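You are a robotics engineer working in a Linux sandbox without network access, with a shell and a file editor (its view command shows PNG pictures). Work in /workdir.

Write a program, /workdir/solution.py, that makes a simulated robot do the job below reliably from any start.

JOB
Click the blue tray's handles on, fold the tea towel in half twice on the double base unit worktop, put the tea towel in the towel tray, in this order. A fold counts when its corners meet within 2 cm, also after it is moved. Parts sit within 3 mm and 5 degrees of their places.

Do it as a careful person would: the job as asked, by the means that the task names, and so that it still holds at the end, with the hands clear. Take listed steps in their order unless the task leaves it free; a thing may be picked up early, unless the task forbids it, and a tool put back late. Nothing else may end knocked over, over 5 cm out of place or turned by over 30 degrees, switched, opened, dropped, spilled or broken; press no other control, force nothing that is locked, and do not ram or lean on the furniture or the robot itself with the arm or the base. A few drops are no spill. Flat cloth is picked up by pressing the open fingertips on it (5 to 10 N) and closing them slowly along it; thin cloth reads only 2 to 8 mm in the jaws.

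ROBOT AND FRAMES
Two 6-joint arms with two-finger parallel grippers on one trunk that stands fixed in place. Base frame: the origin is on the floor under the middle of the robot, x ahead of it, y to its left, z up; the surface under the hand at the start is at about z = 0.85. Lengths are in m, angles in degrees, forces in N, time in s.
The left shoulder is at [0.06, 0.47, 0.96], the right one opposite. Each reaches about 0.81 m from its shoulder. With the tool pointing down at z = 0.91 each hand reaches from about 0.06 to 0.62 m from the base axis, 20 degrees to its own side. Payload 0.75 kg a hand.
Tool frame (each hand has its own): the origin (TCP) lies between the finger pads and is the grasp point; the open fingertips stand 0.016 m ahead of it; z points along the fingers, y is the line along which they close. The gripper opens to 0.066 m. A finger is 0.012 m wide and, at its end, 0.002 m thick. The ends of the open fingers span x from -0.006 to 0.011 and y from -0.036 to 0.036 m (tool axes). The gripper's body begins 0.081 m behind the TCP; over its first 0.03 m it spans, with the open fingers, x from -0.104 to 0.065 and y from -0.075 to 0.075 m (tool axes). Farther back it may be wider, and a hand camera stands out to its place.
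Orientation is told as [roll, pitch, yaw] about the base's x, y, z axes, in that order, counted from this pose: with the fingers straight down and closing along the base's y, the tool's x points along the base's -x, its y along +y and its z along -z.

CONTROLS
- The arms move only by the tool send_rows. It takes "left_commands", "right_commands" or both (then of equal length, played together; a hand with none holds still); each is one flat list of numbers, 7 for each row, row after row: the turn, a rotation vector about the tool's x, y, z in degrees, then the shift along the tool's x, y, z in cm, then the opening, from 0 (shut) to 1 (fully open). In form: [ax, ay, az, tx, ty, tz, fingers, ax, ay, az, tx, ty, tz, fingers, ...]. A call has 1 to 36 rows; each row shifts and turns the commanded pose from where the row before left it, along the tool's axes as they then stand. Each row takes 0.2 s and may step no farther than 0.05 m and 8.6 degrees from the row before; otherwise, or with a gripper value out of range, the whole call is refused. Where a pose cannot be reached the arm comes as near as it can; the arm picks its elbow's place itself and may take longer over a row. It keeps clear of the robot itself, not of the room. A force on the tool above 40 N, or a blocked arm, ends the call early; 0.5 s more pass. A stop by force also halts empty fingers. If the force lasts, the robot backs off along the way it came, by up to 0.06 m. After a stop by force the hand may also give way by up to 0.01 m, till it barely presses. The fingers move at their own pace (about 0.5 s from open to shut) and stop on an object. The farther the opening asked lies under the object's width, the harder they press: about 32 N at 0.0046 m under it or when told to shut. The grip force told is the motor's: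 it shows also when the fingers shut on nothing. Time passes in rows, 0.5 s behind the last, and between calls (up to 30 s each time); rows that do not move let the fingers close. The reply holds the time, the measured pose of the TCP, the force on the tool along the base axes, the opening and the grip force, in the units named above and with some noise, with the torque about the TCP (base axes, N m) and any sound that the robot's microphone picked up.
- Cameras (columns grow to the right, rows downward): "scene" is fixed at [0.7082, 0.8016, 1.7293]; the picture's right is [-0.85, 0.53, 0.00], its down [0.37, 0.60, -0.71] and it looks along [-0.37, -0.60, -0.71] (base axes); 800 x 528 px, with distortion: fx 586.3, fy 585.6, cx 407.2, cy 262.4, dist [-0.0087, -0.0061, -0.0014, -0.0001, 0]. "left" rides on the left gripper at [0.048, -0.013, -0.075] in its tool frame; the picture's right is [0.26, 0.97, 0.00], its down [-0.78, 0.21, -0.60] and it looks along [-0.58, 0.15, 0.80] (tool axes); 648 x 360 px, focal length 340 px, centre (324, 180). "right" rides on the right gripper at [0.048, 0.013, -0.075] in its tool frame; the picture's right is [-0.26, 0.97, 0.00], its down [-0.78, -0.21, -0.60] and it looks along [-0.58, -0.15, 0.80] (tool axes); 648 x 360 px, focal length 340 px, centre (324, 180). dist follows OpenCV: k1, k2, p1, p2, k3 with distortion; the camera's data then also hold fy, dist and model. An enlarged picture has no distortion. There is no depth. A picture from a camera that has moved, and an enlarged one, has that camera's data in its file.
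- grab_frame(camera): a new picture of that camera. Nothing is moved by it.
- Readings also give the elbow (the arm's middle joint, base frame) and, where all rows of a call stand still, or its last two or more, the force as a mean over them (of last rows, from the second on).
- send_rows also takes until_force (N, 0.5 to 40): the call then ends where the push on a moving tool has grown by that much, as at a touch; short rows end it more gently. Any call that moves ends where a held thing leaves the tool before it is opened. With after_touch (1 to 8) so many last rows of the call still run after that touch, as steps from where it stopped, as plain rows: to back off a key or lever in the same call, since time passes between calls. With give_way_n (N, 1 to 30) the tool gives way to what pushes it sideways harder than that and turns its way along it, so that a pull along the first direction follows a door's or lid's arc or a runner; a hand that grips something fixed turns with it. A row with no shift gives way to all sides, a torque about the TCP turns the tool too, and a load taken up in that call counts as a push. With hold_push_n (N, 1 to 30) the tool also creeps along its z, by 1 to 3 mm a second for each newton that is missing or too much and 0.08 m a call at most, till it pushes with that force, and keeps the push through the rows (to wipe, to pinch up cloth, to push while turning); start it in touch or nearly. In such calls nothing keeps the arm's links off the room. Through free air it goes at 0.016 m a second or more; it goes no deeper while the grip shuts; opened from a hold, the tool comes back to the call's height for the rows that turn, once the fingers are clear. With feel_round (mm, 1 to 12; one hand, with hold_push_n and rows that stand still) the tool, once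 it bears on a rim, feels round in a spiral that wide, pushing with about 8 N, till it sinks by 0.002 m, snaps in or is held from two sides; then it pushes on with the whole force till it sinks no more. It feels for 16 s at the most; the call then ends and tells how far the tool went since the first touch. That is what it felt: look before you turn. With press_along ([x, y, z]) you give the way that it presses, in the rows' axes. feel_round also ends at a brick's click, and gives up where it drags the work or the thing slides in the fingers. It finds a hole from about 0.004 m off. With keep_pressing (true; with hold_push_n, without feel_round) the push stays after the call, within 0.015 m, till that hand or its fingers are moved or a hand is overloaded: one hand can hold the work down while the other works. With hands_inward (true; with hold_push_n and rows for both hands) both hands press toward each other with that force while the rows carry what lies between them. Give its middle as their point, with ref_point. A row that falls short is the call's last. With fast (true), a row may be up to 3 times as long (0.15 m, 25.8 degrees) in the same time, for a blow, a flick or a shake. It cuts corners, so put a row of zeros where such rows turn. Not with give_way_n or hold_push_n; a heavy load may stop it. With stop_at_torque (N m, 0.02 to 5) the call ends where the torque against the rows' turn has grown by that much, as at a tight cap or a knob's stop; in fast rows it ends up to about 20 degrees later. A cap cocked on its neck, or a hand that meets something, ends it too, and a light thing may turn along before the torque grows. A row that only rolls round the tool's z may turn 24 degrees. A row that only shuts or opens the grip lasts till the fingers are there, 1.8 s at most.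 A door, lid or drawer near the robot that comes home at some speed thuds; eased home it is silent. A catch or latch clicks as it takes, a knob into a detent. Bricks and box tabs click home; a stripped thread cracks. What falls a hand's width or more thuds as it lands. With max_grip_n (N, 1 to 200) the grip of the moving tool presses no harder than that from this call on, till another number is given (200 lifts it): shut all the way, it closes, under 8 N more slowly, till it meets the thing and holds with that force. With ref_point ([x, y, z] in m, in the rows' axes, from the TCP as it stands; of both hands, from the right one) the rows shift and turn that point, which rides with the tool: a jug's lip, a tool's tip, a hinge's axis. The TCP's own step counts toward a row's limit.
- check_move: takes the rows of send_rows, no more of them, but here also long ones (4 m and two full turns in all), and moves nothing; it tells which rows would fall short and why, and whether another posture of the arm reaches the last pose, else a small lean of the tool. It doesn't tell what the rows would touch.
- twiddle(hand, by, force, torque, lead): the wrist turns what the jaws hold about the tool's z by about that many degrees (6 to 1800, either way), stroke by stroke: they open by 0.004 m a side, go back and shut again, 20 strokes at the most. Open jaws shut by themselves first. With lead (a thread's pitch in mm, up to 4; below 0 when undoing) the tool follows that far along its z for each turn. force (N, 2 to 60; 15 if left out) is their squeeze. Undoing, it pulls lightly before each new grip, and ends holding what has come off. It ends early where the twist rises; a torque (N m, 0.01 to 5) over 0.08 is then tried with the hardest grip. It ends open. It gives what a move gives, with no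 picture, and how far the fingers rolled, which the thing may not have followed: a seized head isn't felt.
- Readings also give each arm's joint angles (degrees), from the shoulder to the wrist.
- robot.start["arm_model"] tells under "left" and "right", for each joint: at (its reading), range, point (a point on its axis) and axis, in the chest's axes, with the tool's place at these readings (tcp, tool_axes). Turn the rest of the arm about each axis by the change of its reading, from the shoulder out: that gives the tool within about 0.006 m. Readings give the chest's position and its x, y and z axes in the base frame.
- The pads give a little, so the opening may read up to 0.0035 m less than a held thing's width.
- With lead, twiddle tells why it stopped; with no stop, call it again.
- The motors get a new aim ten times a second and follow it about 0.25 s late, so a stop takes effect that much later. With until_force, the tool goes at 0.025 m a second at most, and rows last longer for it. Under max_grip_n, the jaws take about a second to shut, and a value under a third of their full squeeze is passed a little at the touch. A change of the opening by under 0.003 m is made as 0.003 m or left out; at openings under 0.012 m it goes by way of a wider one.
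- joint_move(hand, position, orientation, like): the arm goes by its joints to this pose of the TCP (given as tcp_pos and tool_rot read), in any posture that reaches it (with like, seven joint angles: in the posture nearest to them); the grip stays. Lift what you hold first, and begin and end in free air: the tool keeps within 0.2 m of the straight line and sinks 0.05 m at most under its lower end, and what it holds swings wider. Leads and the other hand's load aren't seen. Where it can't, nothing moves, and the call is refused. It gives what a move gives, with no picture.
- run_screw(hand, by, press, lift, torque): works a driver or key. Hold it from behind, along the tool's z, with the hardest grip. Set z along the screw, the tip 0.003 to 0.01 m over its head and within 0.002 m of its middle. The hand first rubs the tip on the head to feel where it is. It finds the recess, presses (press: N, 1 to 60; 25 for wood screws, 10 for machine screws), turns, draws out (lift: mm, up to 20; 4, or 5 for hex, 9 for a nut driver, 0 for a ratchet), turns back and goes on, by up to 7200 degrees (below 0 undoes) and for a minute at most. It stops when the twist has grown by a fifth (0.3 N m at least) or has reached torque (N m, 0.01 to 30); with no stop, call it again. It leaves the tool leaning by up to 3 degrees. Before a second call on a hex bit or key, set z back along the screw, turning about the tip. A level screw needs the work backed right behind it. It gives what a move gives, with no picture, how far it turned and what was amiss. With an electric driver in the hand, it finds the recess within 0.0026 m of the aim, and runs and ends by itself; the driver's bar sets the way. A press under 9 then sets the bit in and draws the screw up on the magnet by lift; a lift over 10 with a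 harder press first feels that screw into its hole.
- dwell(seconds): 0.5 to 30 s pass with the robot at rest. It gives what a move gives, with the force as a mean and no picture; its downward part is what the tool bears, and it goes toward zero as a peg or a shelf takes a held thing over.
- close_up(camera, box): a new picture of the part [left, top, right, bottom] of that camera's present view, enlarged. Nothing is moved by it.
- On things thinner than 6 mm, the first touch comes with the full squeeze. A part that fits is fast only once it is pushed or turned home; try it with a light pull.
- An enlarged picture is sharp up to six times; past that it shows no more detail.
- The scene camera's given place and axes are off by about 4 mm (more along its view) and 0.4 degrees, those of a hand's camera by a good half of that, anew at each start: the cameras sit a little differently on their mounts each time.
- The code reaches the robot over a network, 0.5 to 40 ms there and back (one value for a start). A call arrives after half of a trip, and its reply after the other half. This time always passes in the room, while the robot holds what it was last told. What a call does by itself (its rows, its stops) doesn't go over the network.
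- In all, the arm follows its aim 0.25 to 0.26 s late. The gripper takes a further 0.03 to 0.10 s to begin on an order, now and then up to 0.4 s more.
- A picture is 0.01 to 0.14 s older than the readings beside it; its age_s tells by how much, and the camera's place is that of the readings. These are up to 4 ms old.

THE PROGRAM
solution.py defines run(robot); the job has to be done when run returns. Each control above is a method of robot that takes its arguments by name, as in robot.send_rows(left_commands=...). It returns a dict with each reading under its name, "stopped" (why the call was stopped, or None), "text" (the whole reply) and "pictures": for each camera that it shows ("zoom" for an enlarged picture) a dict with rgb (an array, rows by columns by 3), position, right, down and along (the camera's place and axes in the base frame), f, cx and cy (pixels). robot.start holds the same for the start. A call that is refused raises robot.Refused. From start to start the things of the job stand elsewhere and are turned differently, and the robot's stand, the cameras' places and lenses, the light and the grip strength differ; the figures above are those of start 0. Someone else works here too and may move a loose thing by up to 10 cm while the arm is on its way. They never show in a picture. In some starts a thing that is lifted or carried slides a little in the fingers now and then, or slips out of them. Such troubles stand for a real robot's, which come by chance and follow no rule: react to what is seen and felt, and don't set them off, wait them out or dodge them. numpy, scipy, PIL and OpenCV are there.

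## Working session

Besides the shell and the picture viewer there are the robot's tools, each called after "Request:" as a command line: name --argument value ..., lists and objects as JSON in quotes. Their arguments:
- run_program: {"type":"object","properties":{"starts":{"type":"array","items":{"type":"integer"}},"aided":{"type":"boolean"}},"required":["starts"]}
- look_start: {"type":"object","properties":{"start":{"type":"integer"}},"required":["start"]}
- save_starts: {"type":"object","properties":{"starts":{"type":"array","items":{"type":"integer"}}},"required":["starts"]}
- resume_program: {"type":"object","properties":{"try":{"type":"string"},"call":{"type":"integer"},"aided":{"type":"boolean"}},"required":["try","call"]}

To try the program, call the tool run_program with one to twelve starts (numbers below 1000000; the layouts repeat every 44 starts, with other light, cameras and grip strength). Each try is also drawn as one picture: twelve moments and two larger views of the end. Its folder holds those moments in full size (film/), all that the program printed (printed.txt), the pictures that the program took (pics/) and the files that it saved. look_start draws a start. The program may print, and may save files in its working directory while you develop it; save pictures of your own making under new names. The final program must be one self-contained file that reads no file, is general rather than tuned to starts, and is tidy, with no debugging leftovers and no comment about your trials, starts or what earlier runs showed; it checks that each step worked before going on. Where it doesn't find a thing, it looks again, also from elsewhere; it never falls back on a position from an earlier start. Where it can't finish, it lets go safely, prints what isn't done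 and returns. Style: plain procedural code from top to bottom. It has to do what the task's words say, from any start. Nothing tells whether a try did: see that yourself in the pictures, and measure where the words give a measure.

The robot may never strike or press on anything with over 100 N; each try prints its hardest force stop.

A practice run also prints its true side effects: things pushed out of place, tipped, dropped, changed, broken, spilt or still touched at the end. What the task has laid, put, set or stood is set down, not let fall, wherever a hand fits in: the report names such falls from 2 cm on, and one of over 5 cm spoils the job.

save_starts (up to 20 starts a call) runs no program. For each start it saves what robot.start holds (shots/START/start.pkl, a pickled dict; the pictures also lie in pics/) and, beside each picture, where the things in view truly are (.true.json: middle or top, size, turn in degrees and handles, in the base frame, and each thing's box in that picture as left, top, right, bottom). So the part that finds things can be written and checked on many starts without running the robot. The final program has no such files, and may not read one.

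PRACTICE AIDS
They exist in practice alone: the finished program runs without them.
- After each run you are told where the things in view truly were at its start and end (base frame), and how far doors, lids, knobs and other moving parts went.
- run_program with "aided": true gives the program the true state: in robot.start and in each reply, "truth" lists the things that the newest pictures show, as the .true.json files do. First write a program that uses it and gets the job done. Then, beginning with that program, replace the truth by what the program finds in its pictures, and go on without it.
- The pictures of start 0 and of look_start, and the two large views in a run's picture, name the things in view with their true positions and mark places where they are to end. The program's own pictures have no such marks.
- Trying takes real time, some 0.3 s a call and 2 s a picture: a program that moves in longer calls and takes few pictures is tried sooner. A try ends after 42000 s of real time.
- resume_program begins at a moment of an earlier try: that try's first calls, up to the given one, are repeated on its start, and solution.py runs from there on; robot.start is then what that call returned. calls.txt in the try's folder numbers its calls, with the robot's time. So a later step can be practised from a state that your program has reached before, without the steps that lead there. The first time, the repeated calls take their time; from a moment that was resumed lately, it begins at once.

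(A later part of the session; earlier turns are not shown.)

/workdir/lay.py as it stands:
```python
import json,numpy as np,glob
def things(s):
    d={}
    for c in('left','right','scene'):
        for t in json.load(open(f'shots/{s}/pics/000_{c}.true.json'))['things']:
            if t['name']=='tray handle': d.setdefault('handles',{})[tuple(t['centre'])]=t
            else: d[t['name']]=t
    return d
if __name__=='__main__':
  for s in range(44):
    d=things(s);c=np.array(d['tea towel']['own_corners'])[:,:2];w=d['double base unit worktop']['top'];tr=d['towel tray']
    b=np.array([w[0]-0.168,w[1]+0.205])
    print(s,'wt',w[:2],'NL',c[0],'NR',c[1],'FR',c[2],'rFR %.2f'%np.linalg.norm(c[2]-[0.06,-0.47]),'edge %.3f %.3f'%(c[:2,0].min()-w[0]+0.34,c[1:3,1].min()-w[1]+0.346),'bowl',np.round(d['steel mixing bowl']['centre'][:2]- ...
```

```bash
cd /workdir; cat exp.py; echo ------; sed -n '/^def unit/,$p' runs/014_start0/solution.py; cat lg.sh; cat dry.py
```

```text
def best_line(c):
    g, e = flat(c[0] + c[3]) - flat(c[1] + c[2]), flat(c[2] + c[3]) - flat(c[0] + c[1])
    k = np.cross(g, UP)[:2]
    t = np.r_[np.linalg.eigh(np.outer(k, k) + np.outer(e[:2], e[:2]))[1][:, 0], 0]
    return t * np.sign(t @ g)


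def lay(robot, T, offs, start, d, length, roll, tag):
    """Hang the cloth over start, then draw it along d onto the top."""
    axis = np.cross(UP, d)
    def leg(x, z, r): return {h: reaching(h, flat(start) + offs[h] + x * d + z * UP, turn(axis, r) @ T[h][1]) for h in T}
    move(robot, {h: reaching(h, tip(h) + 0.04 * UP, T[h][1]) for h in T}, {h: reaching(h, tip(h) + 0.6 * length * UP, T[h][1]) for h in T}, leg(-0.02, length + 0.02, 0), step=0.03, rest=2); show('up' + tag, list(T)); snap(robot, 'up' + tag, start + 0.08 * UP)
    move(robot, leg(0.0, length - 0.008, roll * .15), leg(0.025, length - 0.03, roll * .3), leg(length / 2, length / 2 - 0.003, roll * .65), leg(length - 0.035, 0.035, roll), leg(length + 0.0, 0.016, roll), step=0.025); show('down' + tag, list(T)); snap(robot, 'down' + tag, start)
    move(robot, {h: (*aim[h], 0.35) for h in T}, {h: (aim[h][0] + 0.002 * UP, aim[h][1], 0.35) for h in T}, {h: (aim[h][0] - 0.06 * aim[h][1][:, 2], aim[h][1]) for h in T}, {h: (aim[h][0] - 0.06 * aim[h][1][:, 2] + 0.05 * UP, aim[h][1]) for h in T}, step=0.025)


def run(robot):
    begin(robot); st = int(re.search(r'start(\d+)', os.getcwd()).group(1)); v = st // 44 % 8
    roll, w2, at2, kind = [(35, 44, 0.0, 'C'), (35, 44, 0.025, 'E'), (35, 44, 0.0, 'E'), (35, 44, 0.025, 'C'), (0, 44, 0.0, 'C'), (0, 44, 0.025, 'E'), (35, 56, 0.0, 'K'), (35, 56, 0.025, 'K')][v]
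    log(roll, w2, at2, kind)
    c = np.array(truth('tea towel')[0]['own_corners']); mid = flat(c.mean(0))
    u = best_line(c); n = np.cross(u, UP); yaw = heading(n); sg = {'left': 1, 'right': -1}
    spots = {h: (mid + 0.12 * u * sg[h], upright(h, mid + 0.12 * u * sg[h], yaw - 90 * sg[h], -10)) for h in HANDS}
    move(robot, {h: reaching(h, P + 0.16 * UP, R) for h, (P, R) in spots.items()})
    move(robot, {h: reaching(h, mid + sg[h] * (0.16 + 0.2 * max(0, -sg[h] * R[:, 2] @ u)) * u + 0.135 * UP, turn(UP, 15 * sg[h]) @ R) for h, (P, R) in spots.items()}, rest=2)
    show('look')
    for h in HANDS: robot.grab_frame(camera=h)
    move(robot, {h: reaching(h, P + 0.135 * UP, R) for h, (P, R) in spots.items()}, {h: reaching(h, P + 0.08 * UP, R) for h, (P, R) in spots.items()})
    lev = level(robot, spots)
    c = snap(robot, 'probed', mid); mid = flat(c.mean(0)); u = best_line(c); n = np.cross(u, UP)
    spots = {h: (mid + 0.12 * u * sg[h], spots[h][1]) for h in HANDS}
    T, at = pinch(robot, spots, lev, 0.04, {h: 0 * u for h in HANDS})
    c1 = snap(robot, 'pinched', mid)
    log('RES press err', {h: np.round((at[h] - mid) @ n * 1000, 1) for h in HANDS}, 'drawn', np.round((c1 - c) @ n * 1000))
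    start = mid + 0.035 * n - 0.012 * u
    lay(robot, T, {h: 0.119 * u * sg[h] for h in HANDS}, start, -n, 0.152, roll, '1')
    park(robot)
    c = snap(robot, 'FOLD1', mid); B = np.array([n, u, UP])
    log('RES fold1 L', np.round(B @ (c[0] - c[3]) * 1000), 'R', np.round(B @ (c[1] - c[2]) * 1000))
    u = unit(c[0] + c[3] - c[1] - c[2]); n = np.cross(u, UP); yaw = heading(n); h = 'left'
    P = flat(c.mean(0)) - (0.074 - at2) * n
    spots = {h: (P, upright(h, P, yaw, 10))}
    move(robot, {h: reaching(h, P + 0.12 * UP - 0.06 * n, spots[h][1])}, rest=1); show('look2', [h]); robot.grab_frame(camera=h)
    lev = level(robot, spots)
    c = snap(robot, 'probed2', mid); u = unit(c[0] + c[3] - c[1] - c[2]); n = np.cross(u, UP); P = flat(c.mean(0)) - (0.074 - at2) * n
    T, at = pinch(robot, {h: (P, spots[h][1])}, lev, w2 / 1000, {h: 0 * u})
    c1 = snap(robot, 'pinched2', P)
    log('RES press err', np.round((at[h] - P) @ u * 1000, 1), 'drawn', np.round((c1 - c) @ u * 1000))
    start = P - 0.11 * u; start[1] = max(start[1], 0.03)
    T = {h: (T[h][0], T[h][1])}
    lay(robot, T, {h: 0 * u}, start, u, 0.182, roll, '2')
    park(robot)
    c = snap(robot, 'FOLD2', start + 0.09 * u, 250); B = np.array([n, u, UP])
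    log('RES fold2', np.round((c - c.mean(0)) @ B.T * 1000).astype(int).tolist(), 'max %.0f' % (1000 * np.linalg.norm(c[:, None] - c, axis=2).max()))
    h = 'right'; C = flat(c.mean(0))
    if kind == 'C':
        d = unit(u - n); o, i = ((c - C) @ d).min() - 0.007, ((c - C) @ d).max() + 0.032; P = C + d * (o + i) / 2; R = upright(h, P + .04 * d, yaw + 45, 10); L = 0.21
    elif kind == 'K':
        d = unit(u - n); o, i = 0, 0.046; P = C + d * 0.045; R = upright(h, P + .04 * d, yaw + 45, 10); L = 0.19
    else:
        d = -n; o, i = ((c - C) @ d).min() - 0.007, ((c - C) @ d).max() + 0.035; P = C + d * (o + i) / 2 + 0.065 * u; R = upright(h, P, yaw + 90, 10); L = 0.125
    move(robot, {h: reaching(h, P + 0.10 * UP, R)}, rest=1); robot.grab_frame(camera=h)
    lev = level(robot, {h: (P + 0.045 * d, R)})
    T, at = pinch(robot, {h: (P, R)}, lev, min(i - o, 0.064), {h: 0 * u})
    snap(robot, 'pinched3', P, 250)
    lay(robot, T, {h: 0 * u}, P + (L - 0.03) * d - 0.04 * u, -d, L, 0, '3')
    park(robot)
    c = snap(robot, 'MOVED', P, 250)
    log('RES moved', np.round((c - c.mean(0)) @ B.T * 1000).astype(int).tolist(), 'max %.0f' % (1000 * np.linalg.norm(c[:, None] - c, axis=2).max()))
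------
def unit(v):
    v = v * [1, 1, 0]
    return v / np.linalg.norm(v)


def flat(p): return np.r_[p[:2], TOP]


def heading(v): return np.degrees(np.arctan2(v[1], v[0]))


def park(robot):
    move(robot, {'left': at_tip([0.25, 0.28, 1.08], lean(-40, 0)), 'right': at_tip([0.28, -0.22, 1.05], lean(40, 0))})


def level(robot, spots):
    hands = list(spots)
    move(robot, {h: (*at_tip(P + 0.04 * UP, rolled(R, 5)), 1.) for h, (P, R) in spots.items()}, {h: at_tip(P + 0.028 * UP, rolled(R, 5)) for h, (P, R) in spots.items()}, {h: at_tip(P + 0.016 * UP, rolled(R, 5)) for h, (P, R) in spots.items()})
    lag = {h: (aim[h][0] - pose(h)[0]) for h in hands}
    z, rl = {h: [] for h in hands}, {h: [] for h in hands}
    for a in (5, -5):
        move(robot, {h: pressed(h, *at_tip(P + 0.004 * UP + lag[h], rolled(R, a)), 4) for h, (P, R) in spots.items()}, step=0.012)
        for h in hands:
            z[h].append(tip(h)[2]); rl[h].append(pose(h)[1][2, 1])
    out = {}
    for h, (P, R) in spots.items():
        s = (rl[h][0] + rl[h][1]) / 2 - (z[h][0] - z[h][1]) / (2 * 0.034)
        z0 = z[h][0] - 0.034 * (rl[h][0] - s)
        out[h] = np.degrees(s), z0
        log('LEVEL', h, 'roll %.2f z0 %.4f' % out[h])
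    move(robot, {h: (at_tip(tip(h) + 0.03 * UP, R)[0], R) for h, (P, R) in spots.items()})
    return out


def pinch(robot, spots, lev, width, inward, force=7):
    g = width / JAW; hands = list(spots)
    T = {h: (np.r_[P[:2], lev[h][1]], rolled(R, lev[h][0])) for h, (P, R) in spots.items()}
    move(robot, {h: at_tip(P + 0.035 * UP, R) for h, (P, R) in T.items()}, {h: (*at_tip(P + 0.034 * UP, R), g) for h, (P, R) in T.items()}, {h: at_tip(P + 0.022 * UP, R) for h, (P, R) in T.items()}, {h: at_tip(P + 0.010 * UP, R) for h, (P, R) in T.items()})
    lag = {h: (aim[h][0] - pose(h)[0], aim[h][1] @ pose(h)[1].T) for h in hands}
    move(robot, {h: pressed(h, at_tip(P, R)[0] + lag[h][0], lag[h][1] @ R, force) for h, (P, R) in T.items()}, step=0.012)
    show('press', hands)
    at = {h: tip(h) for h in hands}
    for h in hands: robot.grab_frame(camera=h)
    play(robot, {h: [(aim[h][0] + inward[h] * width / 2 * s, aim[h][1], x) for s, x in ((0.3, g), (0.65, 0.), (1, 0.), (1, 0.), (1, 0.))] for h in hands}, max_grip_n=20)
    show('shut', hands)
    return T, at


def run(robot):
    begin(robot); v = variant() % 12
    kind, outer, inner, side, drop = [('X', -6, 32, 12, 6), ('X', -6, 32, 12, 14), ('X', 8, 42, 12, 6), ('X', 8, 42, 12, 14), ('X', 12, 48, 20, 6), ('X', -6, 40, 20, 6),
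                                ('D', -6, 32, 0, 6), ('D', -6, 32, 0, 14), ('K', 0, 36, 24, 6), ('K', 0, 36, 24, 14), ('Y', 8, 42, 15, 6), ('Y', -6, 32, 15, 6)][v]
    log(kind, outer, inner, side, drop); outer /= 1000; inner /= 1000; side /= 1000; drop /= 1000
    c = np.array(truth('tea towel')[0]['own_corners']); mid = c.mean(0)
    u = unit(c[0] - c[1]); n = np.cross(u, UP); yaw = heading(n)
    a = {'left': -u, 'right': u}; held = {'left': 0, 'right': 1}; low = {'left': 3, 'right': 2}; sg = {'left': -1, 'right': 1}
    m = (outer + inner) / 2; spots, grip, inward = {}, {}, {}
    for h in HANDS:
        C = flat(c[held[h]]); d = unit(a[h] + n)
        if kind == 'X': spots[h] = C + m * n + side * a[h], lean(yaw + 90 * sg[h], -10 if h == 'left' else 8); grip[h] = inner * n + side * a[h]; inward[h] = 0 * n
        if kind == 'Y': spots[h] = C + m * a[h] + side * n, lean(yaw, 25); grip[h] = inner * a[h] + side * n; inward[h] = a[h]
        if kind == 'D': spots[h] = C + m * d, lean(yaw - 45 * sg[h], 28); grip[h] = inner * d; inward[h] = 0.7 * a[h]
        if kind == 'K': spots[h] = C + side * (a[h] + n), lean(yaw + 45 * sg[h], 15 if h == 'left' else 25); grip[h] = side * (a[h] + n); inward[h] = 0.7 * a[h]
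    move(robot, {h: at_tip(P + 0.16 * UP + 0.03 * a[h], R) for h, (P, R) in spots.items()}, {h: at_tip(P + 0.08 * UP + 0.04 * n + 0.02 * a[h], R) for h, (P, R) in spots.items()})
    show('look'); 
    for h in HANDS: robot.grab_frame(camera=h)
    lev = level(robot, {h: (P + 0.025 * n + 0.04 * a[h], R) for h, (P, R) in spots.items()})
    T, at = pinch(robot, spots, lev, inner - outer, inward)
    c1 = snap(robot, 'pinched', mid)
    span = np.linalg.norm((c[0] + grip['left'] - c[1] - grip['right'])[:2]) - 0.004
    depth = grip['left'] @ n; L = 0.301 - depth
    O = flat((c[0] + grip['left'] + c[1] + grip['right']) / 2) - 0.015 * u
    def leg(x, z, extra=0):
        return {h: at_tip(O + x * n + z * UP - a[h] * span / 2, turn([0.9, -0.45, 0], extra * (h == 'right')) @ T[h][1]) for h in HANDS}
    move(robot, leg(0, 0.05), leg(0.02, 0.18, 15), leg(-0.05, L + 0.025, 25), step=0.04); show('up'); snap(robot, 'up', mid + 0.1 * UP)
    x0 = -depth
    move(robot, leg(x0 - 0.03, L - 0.005, 25), leg(x0 + 0.01, L - 0.02, 25), leg(x0 + 0.155, L - 0.165, 25), step=0.03); show('half'); c1 = snap(robot, 'half', mid)
    def goal(c1, x, z):
        return {h: at_tip(flat(c1[low[h]]) + grip[h] + x * n + z * UP, T[h][1]) for h in HANDS}
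    move(robot, goal(c1, 0.065, 0.085), step=0.025); show('look8'); c1 = snap(robot, 'look8', mid)
    for h in HANDS: robot.grab_frame(camera=h)
    move(robot, goal(c1, 0.025, 0.05), step=0.02); show('look4'); c1 = snap(robot, 'look4', mid)
    for h in HANDS: robot.grab_frame(camera=h)
    move(robot, goal(c1, 0.0, 0.035), step=0.015); c1 = snap(robot, 'above', mid)
    lag = {h: aim[h][0] - pose(h)[0] for h in HANDS}; show('above')
    G = goal(c1, 0, drop)
    move(robot, {h: (G[h][0] + lag[h] * [1, 1, 0], G[h][1]) for h in HANDS}, step=0.012); show('down'); snap(robot, 'down', mid)
    rel = {h: tip(h) for h in HANDS}
    move(robot, {h: (*aim[h], 0.45) for h in T}, {h: (aim[h][0] + 0.002 * UP, aim[h][1], 0.45) for h in T}, {h: (aim[h][0] + 0.06 * UP, aim[h][1]) for h in T}, step=0.02)
    snap(robot, 'open', mid)
    park(robot)
    c2 = snap(robot, 'FOLD1', mid)
    for h in HANDS:
        B = np.array([n, a[h], UP])
        log('RES', h, 'miss', np.round(B @ (c2[held[h]] - c2[low[h]]) * 1000), 'landing', np.round(B @ (c2[held[h]] + grip[h] - rel[h]) * 1000), 'low moved', np.round(B @ (c2[low[h]] - c1[low[h]]) * 1000), 'press err', np.round(B @ (at[h] - spots[h][0]) * 1000))
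#!/bin/bash
# lg.sh run pattern starts...
r=$1; p=$2; shift; shift
for s in "$@"; do echo "== $s $(head -1 runs/${r}_start$s/log.txt | cut -c1-60)"; grep -E "$p" runs/${r}_start$s/log.txt | sed -E "s/TOWEL \[\[.*\]\] L/L/; s/tip \[[^]]*\] lag \[[^]]*\] //; s/\{'centre.*top_z': //; s/'lies_open': //" | cut -c1-${W:-130}; done
"""Kinematic dry run: no physics, checks reach and row limits."""
import pickle,sys,os,json,numpy as np,importlib
from scipy.spatial.transform import Rotation as Rot
import lay
class Refused(Exception): pass
class Dry:
    Refused=Refused
    def __init__(s,start,S):
        s.S=S;s.start=pickle.load(open(f'/workdir/shots/{start%44}/start.pkl','rb'));os.chdir('/workdir');s.start['truth']=list(v for k,v in lay.things(start%44).items() if k!='handles')+list(lay.things(start%44).get('handles',{}).values())
        s.r={k:v for k,v in s.start.items() if k not in('pictures',)};s.r['stopped']=None;s.r['text']='';s.n=0
    def send_rows(s,**k):
        S=s.S;s.n+=1;s.r['text']=''
        for h in S.HANDS:
            if h+'_commands' not in k: continue
            p=np.array(s.r[h+'_tcp_pos']);R=Rot.from_euler('xyz',s.r[h+'_tool_rot'],degrees=True).as_matrix()@S.DOWN;q=s.r[h+'_joint angles']
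            rows=np.reshape(k[h+'_commands'],(-1,7));assert len(rows)<=36
            for i,row in enumerate(rows):
                if np.linalg.norm(row[:3])>8.6 or np.linalg.norm(row[3:6])>5 or not 0<=row[6]<=1: print('ROW LIMIT',s.n,h,row)
                p=p+R@row[3:6]/100;R=R@Rot.from_rotvec(row[:3],degrees=True).as_matrix()
                q2=S.inverse(h,p,R,q)
                if q2 is None or q2[3]>168: print('UNREACHABLE call',s.n,h,'row',i,p.round(3),None if q2 is None else q2.round(0))
                else: q=q2
            s.r[h+'_tcp_pos']=list(p);s.r[h+'_tool_rot']=list(Rot.from_matrix(R@S.DOWN).as_euler('xyz',degrees=True));s.r[h+'_joint angles']=list(q)
        s.r['time']+=0.5+0.2*len(rows)
        return dict(s.r)
    def grab_frame(s,**k): return dict(s.r,pictures=s.start['pictures'])
    def close_up(s,**k): return dict(s.r,pictures=s.start['pictures'])
if __name__=='__main__':
    for st in map(int,sys.argv[1:]):
        import solution;importlib.reload(solution);rb=Dry(st,solution)
        os.makedirs(f'/tmp/d_start{st}',exist_ok=True);os.chdir(f'/tmp/d_start{st}');print('--',st);solution.run(rb);print('calls',rb.n,'t',rb.r['time'])
```

```bash
cd /workdir; ls runs/014_start352 runs/014_start352/pics | head -80; cat runs/014_start352/log.txt | cut -c1-400; cat runs/014_start352/printed.txt | head -30
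```

```text
runs/014_start352:
calls.txt
film
film.png
log.txt
pics
printed.txt
solution.py

runs/014_start352/pics:
000_left.json
000_left.png
000_right.json
000_right.png
000_scene.json
000_scene.png
002_left.json
002_left.png
003_right.json
003_right.png
011_left.json
011_left.png
012_right.json
012_right.png
015_zoom.json
015_zoom.png
017_zoom.json
017_zoom.png
020_zoom.json
020_zoom.png
022_zoom.json
022_zoom.png
023_left.json
023_left.png
024_right.json
024_right.png
026_zoom.json
026_zoom.png
027_left.json
027_left.png
028_right.json
028_right.png
030_zoom.json
030_zoom.png
032_zoom.json
032_zoom.png
035_zoom.json
035_zoom.png
037_zoom.json
037_zoom.png
0.0 K 0 36 24 6
2.8 look left tip [0.3707 0.245  0.9346] lag [-1.   3.6 -4.7] roll -0.38 F [0.0, -1.3, 2.0] T [0.06, 0.04, 0.05] w 0.066 0.0 
2.8 look right tip [ 0.371  -0.0257  0.9367] lag [ 2.4 -0.4 -6.7] roll -0.09 F [-0.5, 0.5, 1.9] T [-0.06, -0.01, -0.03] w 0.066 0.0 
6.2 LEVEL left roll -0.56 z0 0.8524
6.2 LEVEL right roll -0.37 z0 0.8570
9.8 press left tip [0.3282 0.2668 0.8527] lag [ -2.5   8.  -10.6] roll -0.87 F [-2.0, 0.5, 11.7] T [0.01, 0.26, -0.08] w 0.036 0.0 
9.8 press right tip [ 0.3332 -0.0459  0.8566] lag [ -1.7  -6.8 -13.4] roll -0.54 F [-0.9, -0.7, 11.8] T [-0.11, 0.05, 0.0] w 0.036 0.0 
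11.5 shut left tip [0.3292 0.2566 0.8522] lag [ -3.3   5.6 -10.1] roll -0.77 F [-4.0, 2.6, 15.7] T [0.09, 0.16, -0.06] w 0.0022 32.2 
11.5 shut right tip [ 0.3376 -0.036   0.8571] lag [ -6.3  -4.2 -13.9] roll -0.54 F [-2.1, -2.4, 9.2] T [-0.08, 0.02, -0.03] w 0.0022 20.9 
11.5 pinched TOWEL [[0.305, 0.28, 0.859], [0.333, -0.05, 0.872], [0.598, -0.084, 0.852], [0.591, 0.281, 0.851]] L [286.   1.  -8.] R [265. -34. -20.] max 467 {'centre': [0.459, 0.097, 0.852], 'top_z': 0.872, 'lies_open': 0.94}
14.1 up left tip [0.2821 0.2496 1.1454] lag [-2.7  1.   6.6] roll -1.26 F [0.1, -2.3, -2.5] T [-0.1, -0.01, -0.08] w 0.0022 20.0 
14.1 up right tip [ 0.284  -0.0591  1.1403] lag [-0.3 -1.6 11.4] roll 6.27 F [1.7, 2.3, -2.3] T [0.05, -0.03, 0.08] w 0.0022 20.8 
14.1 up TOWEL [[0.26, 0.274, 1.151], [0.276, -0.076, 1.148], [0.291, -0.077, 0.87], [0.27, 0.281, 0.901]] L [  10.    7. -250.] R [  15.   -1. -278.] max 451 {'centre': [0.29, 0.093, 1.019], 'top_z': 1.156, 'lies_open': 0.13}
16.9 half left tip [0.4525 0.2501 0.9604] lag [7.9 2.9 1.6] roll -1.35 F [-5.6, 1.2, -1.5] T [0.06, 0.05, 0.05] w 0.0022 19.6 
16.9 half right tip [ 0.457  -0.0576  0.9607] lag [ 7.7 -0.3  1.2] roll 7.0 F [-4.3, -2.1, 0.8] T [-0.05, 0.08, -0.01] w 0.0022 21.3 
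16.9 half TOWEL [[0.428, 0.273, 0.966], [0.449, -0.074, 0.971], [0.29, -0.08, 0.852], [0.318, 0.281, 0.853]] L [-110.    8. -113.] R [-159.   -6. -119.] max 396 {'centre': [0.417, 0.092, 0.882], 'top_z': 0.971, 'lies_open': 0.65}
18.3 look8 left tip [0.4057 0.2543 0.9316] lag [1.4 3.8 3.4] roll -1.45 F [5.1, -5.4, -0.2] T [-0.01, 0.05, -0.09] w 0.0022 19.7 
18.3 look8 right tip [ 0.375  -0.053   0.9376] lag [ 3.7 -1.7 -2.6] roll -0.36 F [-2.7, -0.9, -0.9] T [0.11, 0.03, 0.04] w 0.0022 21.0 
18.3 look8 TOWEL [[0.381, 0.277, 0.937], [0.369, -0.065, 0.953], [0.285, -0.083, 0.852], [0.322, 0.28, 0.853]] L [-59.   3. -84.] R [ -84.  -18. -101.] max 382 {'centre': [0.395, 0.09, 0.874], 'top_z': 0.953, 'lies_open': 0.58}
19.5 look4 left tip [0.3685 0.2523 0.8978] lag [2.6 4.2 2.2] roll -1.55 F [4.1, -5.3, -1.3] T [-0.06, 0.05, -0.07] w 0.0022 19.7 
19.5 look4 right tip [ 0.3313 -0.0538  0.8948] lag [ 2.2 -4.8  5.2] roll -0.64 F [4.7, 8.2, -1.8] T [0.05, 0.06, 0.0] w 0.0022 21.6 
19.5 look4 TOWEL [[0.344, 0.275, 0.903], [0.327, -0.067, 0.91], [0.281, -0.084, 0.852], [0.325, 0.278, 0.853]] L [-19.   3. -50.] R [-46. -17. -58.] max 368 {'centre': [0.378, 0.087, 0.861], 'top_z': 0.91, 'lies_open': 0.54}
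20.7 above TOWEL [[0.323, 0.27, 0.892], [0.301, -0.07, 0.895], [0.266, -0.086, 0.852], [0.329, 0.273, 0.853]] L [  6.   3. -39.] R [-35. -16. -43.] max 364 {'centre': [0.366, 0.081, 0.858], 'top_z': 0.898, 'lies_open': 0.53}
20.7 above left tip [0.3475 0.2474 0.8873] lag [ 1.8  6.7 -2.4] roll -1.16 F [4.7, -6.0, 2.1] T [0.25, -0.01, -0.09] w 0.0022 20.2 
20.7 above right tip [ 0.3054 -0.0566  0.8796] lag [-0.8 -3.2  5.4] roll -0.73 F [3.9, 8.1, -2.4] T [0.03, 0.02, 0.0] w 0.0022 20.9 
21.8 down left tip [0.3519 0.2418 0.8624] lag [ 3.5 13.7 -6.5] roll -1.15 F [-3.0, -6.6, 5.2] T [0.31, -0.16, 0.07] w 0.0022 19.6 
21.8 down right tip [ 0.2908 -0.062   0.8584] lag [-1.7 -2.8 -2.4] roll -0.54 F [2.8, 8.3, 0.8] T [0.05, -0.01, -0.01] w 0.0022 21.2 
21.8 down TOWEL [[0.327, 0.265, 0.867], [0.288, -0.076, 0.874], [0.255, -0.086, 0.853], [0.337, 0.266, 0.853]] L [ 10.   1. -14.] R [-33. -10. -21.] max 361 {'centre': [0.363, 0.072, 0.854], 'top_z': 0.874, 'lies_open': 0.52}
23.5 open TOWEL [[0.32, 0.262, 0.857], [0.272, -0.088, 0.867], [0.256, -0.092, 0.854], [0.338, 0.264, 0.853]] L [18.  2. -4.] R [-16.  -4. -13.] max 365 {'centre': [0.361, 0.069, 0.853], 'top_z': 0.869, 'lies_open': 0.53}
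25.2 FOLD1 TOWEL [[0.32, 0.262, 0.857], [0.272, -0.088, 0.867], [0.256, -0.092, 0.854], [0.338, 0.264, 0.853]] L [18.  2. -4.] R [-16.  -4. -13.] max 365 {'centre': [0.361, 0.069, 0.853], 'top_z': 0.869, 'lies_open': 0.53}
25.2 RES left miss [-18.   2.   4.] landing [-8.  3. -5.] low moved [9. 9. 0.] press err [-1.  1.  3.]
25.2 RES right miss [16.  4. 13.] landing [ 5. -2.  9.] low moved [-10.  -6.   2.] press err [-0.  1.  7.]
```

```bash
cd /workdir; cat shots/0/pics/*scene*.true.json | head -c 5000; ls shots/0 shots/0/pics; cat vis.py; cat rect.py; cat lay.py; nproc
```

```text
{"time_s": 0.0, "things": [{"name": "towel tray", "centre": [0.385, -0.274, 0.876], "size": [0.276, 0.21, 0.052], "yaw": -87.0, "tilt": 0, "foot_top_z": [0.85, 0.902], "box": [218, 152, 343, 245]}, {"name": "tray handle", "centre": [0.372, -0.219, 0.877], "size": [0.02, 0.053, 0.047], "yaw": -91.0, "tilt": 0, "foot_top_z": [0.854, 0.9], "box": [283, 194, 307, 218]}, {"name": "tray handle", "centre": [0.377, -0.309, 0.877], "size": [0.02, 0.053, 0.047], "yaw": -83.0, "tilt": 0, "foot_top_z": [0.854, 0.9], "box": [265, 174, 290, 198]}, {"name": "tea towel", "centre": [0.467, 0.098, 0.851], "corners": [[0.611, -0.084, 0.852], [0.606, 0.28, 0.851], [0.305, 0.292, 0.855], [0.31, -0.071, 0.854]], "top_z": 0.856, "own_corners": [[0.305, 0.292, 0.855], [0.31, -0.071, 0.854], [0.611, -0.084, 0.852], [0.606, 0.28, 0.851]], "lies_open": 1.0, "box": [216, 239, 432, 425]}, {"name": "double base unit worktop", "top": [0.598, 0.235, 0.85], "size": [0.692, 0.68], "yaw": -90.0}, {"name": "cloth tray", "top": [0.385, -0.274, 0.854], "size": [0.23, 0.204], "yaw": -87.0}, {"name": "kettle switch", "centre": [0.6, -0.319, 0.888], "handles": [[0.595, -0.32, 0.892]], "moves": "turns", "axis": [0.17, -0.99, 0.0], "pivot":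 [0.639, -0.312, 0.888], "now": 0.0, "shut_open": [0.0, 14.0], "box": [167, 205, 189, 219]}, {"name": "mug", "centre": [0.59, -0.49, 0.897], "size": [0.116, 0.078, 0.095], "yaw": -120.0, "tilt": 0, "foot_top_z": [0.85, 0.945], "handles": [[0.563, -0.536, 0.905]], "box": [138, 144, 183, 196]}, {"name": "kettle lid", "centre": [0.709, -0.303, 1.065], "handles": [[0.714, -0.288, 1.088]], "moves": "turns", "axis": [0.94, -0.34, 0.0], "pivot": [0.689, -0.358, 1.065], "now": -0.0, "shut_open": [0.0, 82.0], "box": [71, 145, 135, 182]}, {"name": "electric kettle", "centre": [0.699, -0.33, 0.964], "size": [0.219, 0.156, 0.196], "yaw": -110.0, "tilt": 0, "foot_top_z": [0.866, 1.062], "handles": [[0.667, -0.417, 0.979]], "box": [72, 138, 174, 265]}, {"name": "kettle base", "centre": [0.71, -0.3, 0.861], "size": [0.179, 0.179, 0.023], "yaw": -110.0, "tilt": 0, "foot_top_z": [0.85, 0.873], "box": [91, 218, 181, 275]}, {"name": "tumbler", "centre": [0.62, -0.65, 0.896], "size": [0.08, 0.078, 0.092], "yaw": -90.0, "tilt": 0, "foot_top_z": [0.85, 0.942], "box": [112, 116, 153, 163]}]}shots/0:
pics
start.pkl

shots/0/pics:
000_left.json
000_left.png
000_left.true.json
000_right.json
000_right.png
000_right.true.json
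000_scene.json
000_scene.png
000_scene.true.json
import numpy as np, cv2, json
from PIL import Image
from scipy.spatial.transform import Rotation as Rot
from scipy.ndimage import map_coordinates
def load(path):
    j=json.load(open(path[:-4]+'.json'))
    p={k:(np.array(v) if isinstance(v,list) else v) for k,v in j.items()}
    p['rgb']=np.array(Image.open(path).convert('RGB'));return p
def T(R,p):
    M=np.eye(4);M[:3,:3]=R;M[:3,3]=p;return M
def camT(pic):
    R=np.array([pic['right'],pic['down'],pic['along']]).T
    u,_,v=np.linalg.svd(R)
    return T(u@v,pic['position'])
def Rz(d): return Rot.from_euler('z',d,degrees=True).as_matrix()
def app(M,P): return P@M[:3,:3].T+M[:3,3]
def pix(pic,Pc):
    z=np.maximum(Pc[...,2],1e-3)
    return np.stack([pic['cx']+pic['f']*Pc[...,0]/z,pic['cy']+pic.get('fy',pic['f'])*Pc[...,1]/z],-1)-0.5
def box(x0,x1,y0,y1,z0,z1): return np.array([[x,y,z] for x in(x0,x1) for y in(y0,y1) for z in(z0,z1)])
def rrect(a,b,r,z):
    t=np.linspace(0,np.pi/2,5)
    return np.array([[sx*(a-r+r*np.cos(u)),sy*(b-r+r*np.sin(u)),z] for sx in(1,-1) for sy in(1,-1) for u in t])
def tray_parts(s):
    a,b,r,h,lx,ly,lt,lb,tx,tw,tl,tt,ins=s
    parts=[np.vstack([rrect(a,b,r,h),rrect(a-ins,b-ins,r,0.001)])]
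    for g in(1,-1):
        parts.append(box(g*(a-0.002),g*lx,-ly,ly,lb,lt))
        parts.append(np.vstack([box(g*tx-tw,g*tx+tw,-tl,tl,lt,tt-0.003),box(g*tx-tw+0.0015,g*tx+tw-0.0015,-tl+0.0015,tl-0.0015,tt,tt)]))
    return parts
def handle_parts(s):
    w,l,h,u,top,r,bend=s
    parts=[box(-w,w,-l,l,0,h)]
    zc=top-r
    path=[(u,h)]+[(u-bend+bend*np.cos(t),zc-bend+bend*np.sin(t)) for t in np.linspace(0,np.pi/2,4)]
    path=path+[(-y,z) for y,z in path[::-1]]
    ang=np.r_[0,np.linspace(0,np.pi/2,4),np.linspace(np.pi/2,np.pi,4),np.pi]
    t=np.linspace(0,2*np.pi,12,endpoint=False)
    rings=[np.c_[r*np.sin(t),y+r*np.cos(t)*np.cos(a),z+r*np.cos(t)*np.sin(a)] for (y,z),a in zip(path,ang)]
    return parts+[np.vstack(rings[i:i+2]) for i in range(len(rings)-1)]
def outline(parts,eye,step):
    """returns index triples & weights so that the shape can be varied"""
    allp=np.vstack(parts);z=allp.mean(0)-eye
    if eye[2]>allp[:,2].max()+0.02: z=np.array([0,0,-1.])
    z=z/np.linalg.norm(z);x=np.cross(z,[0.31,0.77,0.1]);x/=np.linalg.norm(x);y=np.cross(z,x)
    fl=lambda P:np.c_[(P-eye)@x,(P-eye)@y]/((P-eye)@z)[:,None]*1000
    hulls=[];off=0
    for p in parts:
        q=fl(p).astype(np.float32);i=cv2.convexHull(q,returnPoints=False)[:,0];hulls.append((i+off,q[i]));off+=len(p)
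    A,B,W,K=[],[],[],[]
    for k,(i,q) in enumerate(hulls):
        for a,b in zip(i,np.roll(i,-1)):
            L=np.linalg.norm(allp[a]-allp[b]);n=int(L/step+0.5)
            if n:A+=[a]*n;B+=[b]*n;W+=list((np.arange(n)+.5)/n);K+=[k]*n
    A,B,W,K=map(np.array,(A,B,W,K))
    P=allp[A]*(1-W[:,None])+allp[B]*W[:,None];Q=fl(P);keep=np.ones(len(P),bool)
    for k,(i,q) in enumerate(hulls):
        e=np.roll(q,-1,0)-q;e/=np.linalg.norm(e,axis=1,keepdims=True)+1e-9
        d=e[None,:,0]*(Q[:,None,1]-q[None,:,1])-e[None,:,1]*(Q[:,None,0]-q[None,:,0])
        keep&=~((d.min(1)>0.0)&(K!=k))
    return A[keep],B[keep],W[keep]
def blueness(c): return (c[...,2]-c[...,0])/(c[...,2]+c[...,0]+25)
def find_edges(pic,uv,n,reach,kind):
    img=pic.setdefault('sm',cv2.GaussianBlur(pic['rgb'].astype(np.float32),(0,0),0.7))
    s=np.arange(-reach-3,reach+3.01,0.5)
    g=(uv[:,None]+s[None,:,None]*n[:,None]).astype(np.float32)
    pr=cv2.remap(img,g[...,0],g[...,1],cv2.INTER_LINEAR,borderMode=cv2.BORDER_REPLICATE)
    inn,out=pr[:,:-12],pr[:,12:]
    gr=np.linalg.norm(pr[:,7:-5]-pr[:,5:-7],axis=2)
    bi,bo=blueness(inn),blueness(out)
    if kind=='tray': ok=(bi>0.3)&(bi-bo>0.15)&(out.max(2)>50)
    else: ok=(bo>0.3)&(bo-bi>0.15)&(inn.max(2)>60)
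    pk=np.zeros_like(ok);pk[:,1:-1]=(gr[:,1:-1]>=gr[:,:-2])&(gr[:,1:-1]>gr[:,2:])
    ss=s[6:-6];sc=np.where(ok&pk&(gr>6),np.sqrt(gr)*np.exp(-0.5*(ss/reach)**2),0)
    k=sc.argmax(1);r=np.arange(len(k));good=sc[r,k]>0;k=np.clip(k,1,len(ss)-2)
    a,b,c=gr[r,k-1],gr[r,k],gr[r,k+1]
    return ss[k]+0.25*(a-c)/np.minimum(a-2*b+c,-1e-6)*good,good
def match(pic,parts,M,reach,kind,step):
    eye=np.linalg.inv(M)[:3,3];A,B,W=outline(parts,eye,step);V=np.vstack(parts)
    P=V[A]*(1-W[:,None])+V[B]*W[:,None];Pc=app(M,P)
    uv=pix(pic,Pc);t=pix(pic,app(M,P+(V[B]-V[A])*0.01))-uv;t/=np.linalg.norm(t,axis=1,keepdims=True)+1e-12
    n=np.c_[t[:,1],-t[:,0]];H,Wd=pic['rgb'].shape[:2]
    ins=(Pc[:,2]>0.02)&(uv[:,0]>3)&(uv[:,0]<Wd-4)&(uv[:,1]>3)&(uv[:,1]<H-4)
    A,B,W,uv,n,P=A[ins],B[ins],W[ins],uv[ins],n[ins],P[ins]
    if not len(A): return A,B,W,uv,n,P
    d,good=find_edges(pic,uv,n,reach,kind)
    return A[good],B[good],W[good],(uv+d[:,None]*n)[good],n[good],P[good]
def fit(pic,parts,M,kind,reaches=(30,20,12,8,5,3,3),sig=(0.1,0.03),step=0.002):
    M0=M.copy();piv=np.vstack(parts).mean(0)
    for reach in reaches:
        A,B,W,q,n,P=match(pic,parts,M,reach,kind,step)
        if len(P)<8: return M,0,9
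        for it in range(4):
            Pc=app(M,P);r=((q-pix(pic,Pc))*n).sum(1)
            gp=np.c_[n,-(n*Pc[:,:2]).sum(1)/Pc[:,2]]*pic['f']/Pc[:,2:]
            J=np.c_[np.cross(Pc,gp),gp]
            sc=max(0.5,reach/6);w=1/(1+(r/sc)**2)/sc**2/4
            D=M@np.linalg.inv(M0);e=np.r_[Rot.from_matrix(D[:3,:3]).as_rotvec(),D[:3,3]]
            Lm=np.diag(np.repeat(1/np.array(sig)**2,3))
            x=np.linalg.solve(J.T@(J*w[:,None])+Lm,J.T@(w*r)-Lm@e)
            M=T(Rot.from_rotvec(x[:3]).as_matrix(),x[3:])@M
    return M,int((np.abs(r)<1.5).sum()),float(np.median(np.abs(r)))
def draw(pic,items,scale=1):
    im=cv2.resize(pic['rgb'],None,fx=scale,fy=scale,interpolation=cv2.INTER_CUBIC)
    for parts,M,col in items:
        A,B,W=outline(parts,np.linalg.inv(M)[:3,3],0.0015);V=np.vstack(parts)
        Pc=app(M,V[A]*(1-W[:,None])+V[B]*W[:,None])
        for u,v in (pix(pic,Pc[Pc[:,2]>0.02])+.5)*scale-.5:
            if abs(u)<5000 and abs(v)<5000: cv2.circle(im,(int(round(u)),int(round(v))),1 if scale>1 else 0,col,-1)
    return im
import sys,numpy as np,cv2
from vis import *
def rectify(pic,x0,x1,y0,y1,res,z=0.852):
    X,Y=np.meshgrid(np.arange(x1,x0,-res),np.arange(y1,y0,-res),indexing='ij')
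    P=np.stack([X,Y,0*X+z],-1);uv=pix(pic,app(np.linalg.inv(camT(pic)),P)).astype(np.float32)
    return cv2.remap(pic['rgb'],uv[...,0],uv[...,1],cv2.INTER_CUBIC)
if __name__=='__main__':
    Image.fromarray(rectify(load(sys.argv[1]),0.26,0.66,-0.13,0.34,0.0005)).save('v/a.png')
import json,numpy as np,glob
def things(s):
    d={}
    for c in('left','right','scene'):
        for t in json.load(open(f'shots/{s}/pics/000_{c}.true.json'))['things']:
            if t['name']=='tray handle': d.setdefault('handles',{})[tuple(t['centre'])]=t
            else: d[t['name']]=t
    return d
if __name__=='__main__':
  for s in range(44):
    d=things(s);c=np.array(d['tea towel']['own_corners'])[:,:2];w=d['double base unit worktop']['top'];tr=d['towel tray']
    b=np.array([w[0]-0.168,w[1]+0.205])
    print(s,'wt',w[:2],'NL',c[0],'NR',c[1],'FR',c[2],'rFR %.2f'%np.linalg.norm(c[2]-[0.06,-0.47]),'edge %.3f %.3f'%(c[:2,0].min()-w[0]+0.34,c[1:3,1].min()-w[1]+0.346),'bowl',np.round(d['steel mixing bowl']['centre'][:2]-b,2) if 'steel mixing bowl' in d else '-','tray',tr['centre'][:2],tr['yaw'])
2
```

```bash
cd /workdir; head -c 1500 runs/014_start352/calls.txt; echo; cat stiff.py | head -40; ls runs | awk -F_ '{print $1}' | uniq -c; find runs -name "*.pkl" | head; cat mont.py
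```

```text
1 2.8 s send_rows
2 2.8 s grab_frame
3 2.8 s grab_frame
4 4.1 s send_rows
5 5.2 s send_rows
6 6.2 s send_rows
7 7.1 s send_rows
8 8.6 s send_rows
9 9.8 s send_rows
10 9.8 s grab_frame
11 9.8 s grab_frame
12 11.5 s send_rows
13 11.5 s close_up
14 14.1 s send_rows
15 14.1 s close_up
16 16.9 s send_rows
17 16.9 s close_up
18 18.3 s send_rows
19 18.3 s close_up
20 18.4 s grab_frame
21 18.4 s grab_frame
22 19.5 s send_rows
23 19.5 s close_up
24 19.5 s grab_frame
25 19.5 s grab_frame
26 20.7 s send_rows
27 20.7 s close_up
28 21.8 s send_rows
29 21.8 s close_up
30 23.5 s send_rows
31 23.5 s close_up
32 25.2 s send_rows
33 25.2 s close_up

import pickle,numpy as np
from lib0 import *
from scipy.optimize import least_squares
np.set_printoptions(precision=2,suppress=True,linewidth=170)
D=[]
for s in (0,44,88):
    model,L=pickle.load(open(f'runs/009_start{s}/log.pkl','rb'))
    m=model['right'];prev=None
    for i,(k,c,r) in enumerate(L[:54]):
        if 'right_mean force' not in r: continue
        p,R=c['right'];pm,Rm=meas(r,'right');q=r['right_joint angles']
        _,_,J=fk(m,q)
        e=np.r_[p-pm,Rot.from_matrix(R@Rm.T).as_rotvec()]
        F=np.r_[r['right_mean force'],r['right_ft_torque']]
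        if prev is not None and i-prev[0]==2:
            D.append((J,e-prev[1],F-prev[2]))
            if s==0: print(i,(e-prev[1])[:3]*1000,np.degrees(e-prev[1])[3:],F-prev[2],'| abs',F)
        prev=(i,e,F)
def res(x):
    return np.concatenate([((-np.linalg.solve(J.T,np.exp(x)*np.linalg.solve(J,e)))-F)/[.5,.5,.5,.05,.05,.05] for J,e,F in D]+[(x-np.log([300,400,300,50,50,15]))*1])
o=least_squares(res,np.log([300,400,300,50,50,15]),loss='soft_l1');print(np.exp(o.x),np.std(o.fun))
D2=[d for d in D if d[1][2]<-0.006]
print(len(D2))
def res(x):
    return np.concatenate([((-np.linalg.solve(J.T,np.exp(x)*np.linalg.solve(J,e)))-F)[:3] for J,e,F in D2]+[(x-np.log([300,400,300,50,50,15]))*1])
o=least_squares(res,np.log([300,400,300,50,50,15]),loss='soft_l1');print(np.exp(o.x),np.std(o.fun))
for J,e,F in D2[:7]:
    print(np.degrees(np.linalg.solve(J,e)),-J.T@F)
    C=J@np.diag(np.exp(-o.x))@J.T;print('   offset for 7N',C@[0,0,-7,0,0,0]*1000)
      1 004
      1 005
      1 006
      1 007
      2 008
      3 009
      6 010
      1 011
      8 012
      8 013
     12 014
      8 015
runs/009_start88/log.pkl
runs/009_start44/log.pkl
runs/009_start0/log.pkl
import sys
from PIL import Image, ImageDraw
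def mont(files,out,cols=3,w=648):
    ims=[Image.open(f).convert('RGB') for f in files]
    ims=[im.resize((w,int(im.height*w/im.width)),Image.LANCZOS) for im in ims]
    h=max(i.height for i in ims)
    M=Image.new('RGB',(cols*w,h*((len(ims)+cols-1)//cols)))
    for i,im in enumerate(ims):
        ImageDraw.Draw(im).text((3,3),'/'.join(files[i].split('/')[-3:]),fill=(255,255,0))
        M.paste(im,((i%cols)*w,(i//cols)*h))
    M.save(out,quality=90)
if __name__=='__main__':
    mont(sys.argv[4:],sys.argv[1],int(sys.argv[2]),int(sys.argv[3]))
```

```bash
cd /workdir; d=runs/014_start352/pics; python3 mont.py v/m.jpg 3 600 $d/011_left.png $d/012_right.png $d/015_zoom.png $d/023_left.png $d/024_right.png $d/022_zoom.png $d/027_left.png $d/028_right.png $d/026_zoom.png $d/020_zoom.png $d/032_zoom.png $d/037_zoom.png
```

```text
(no output)
```

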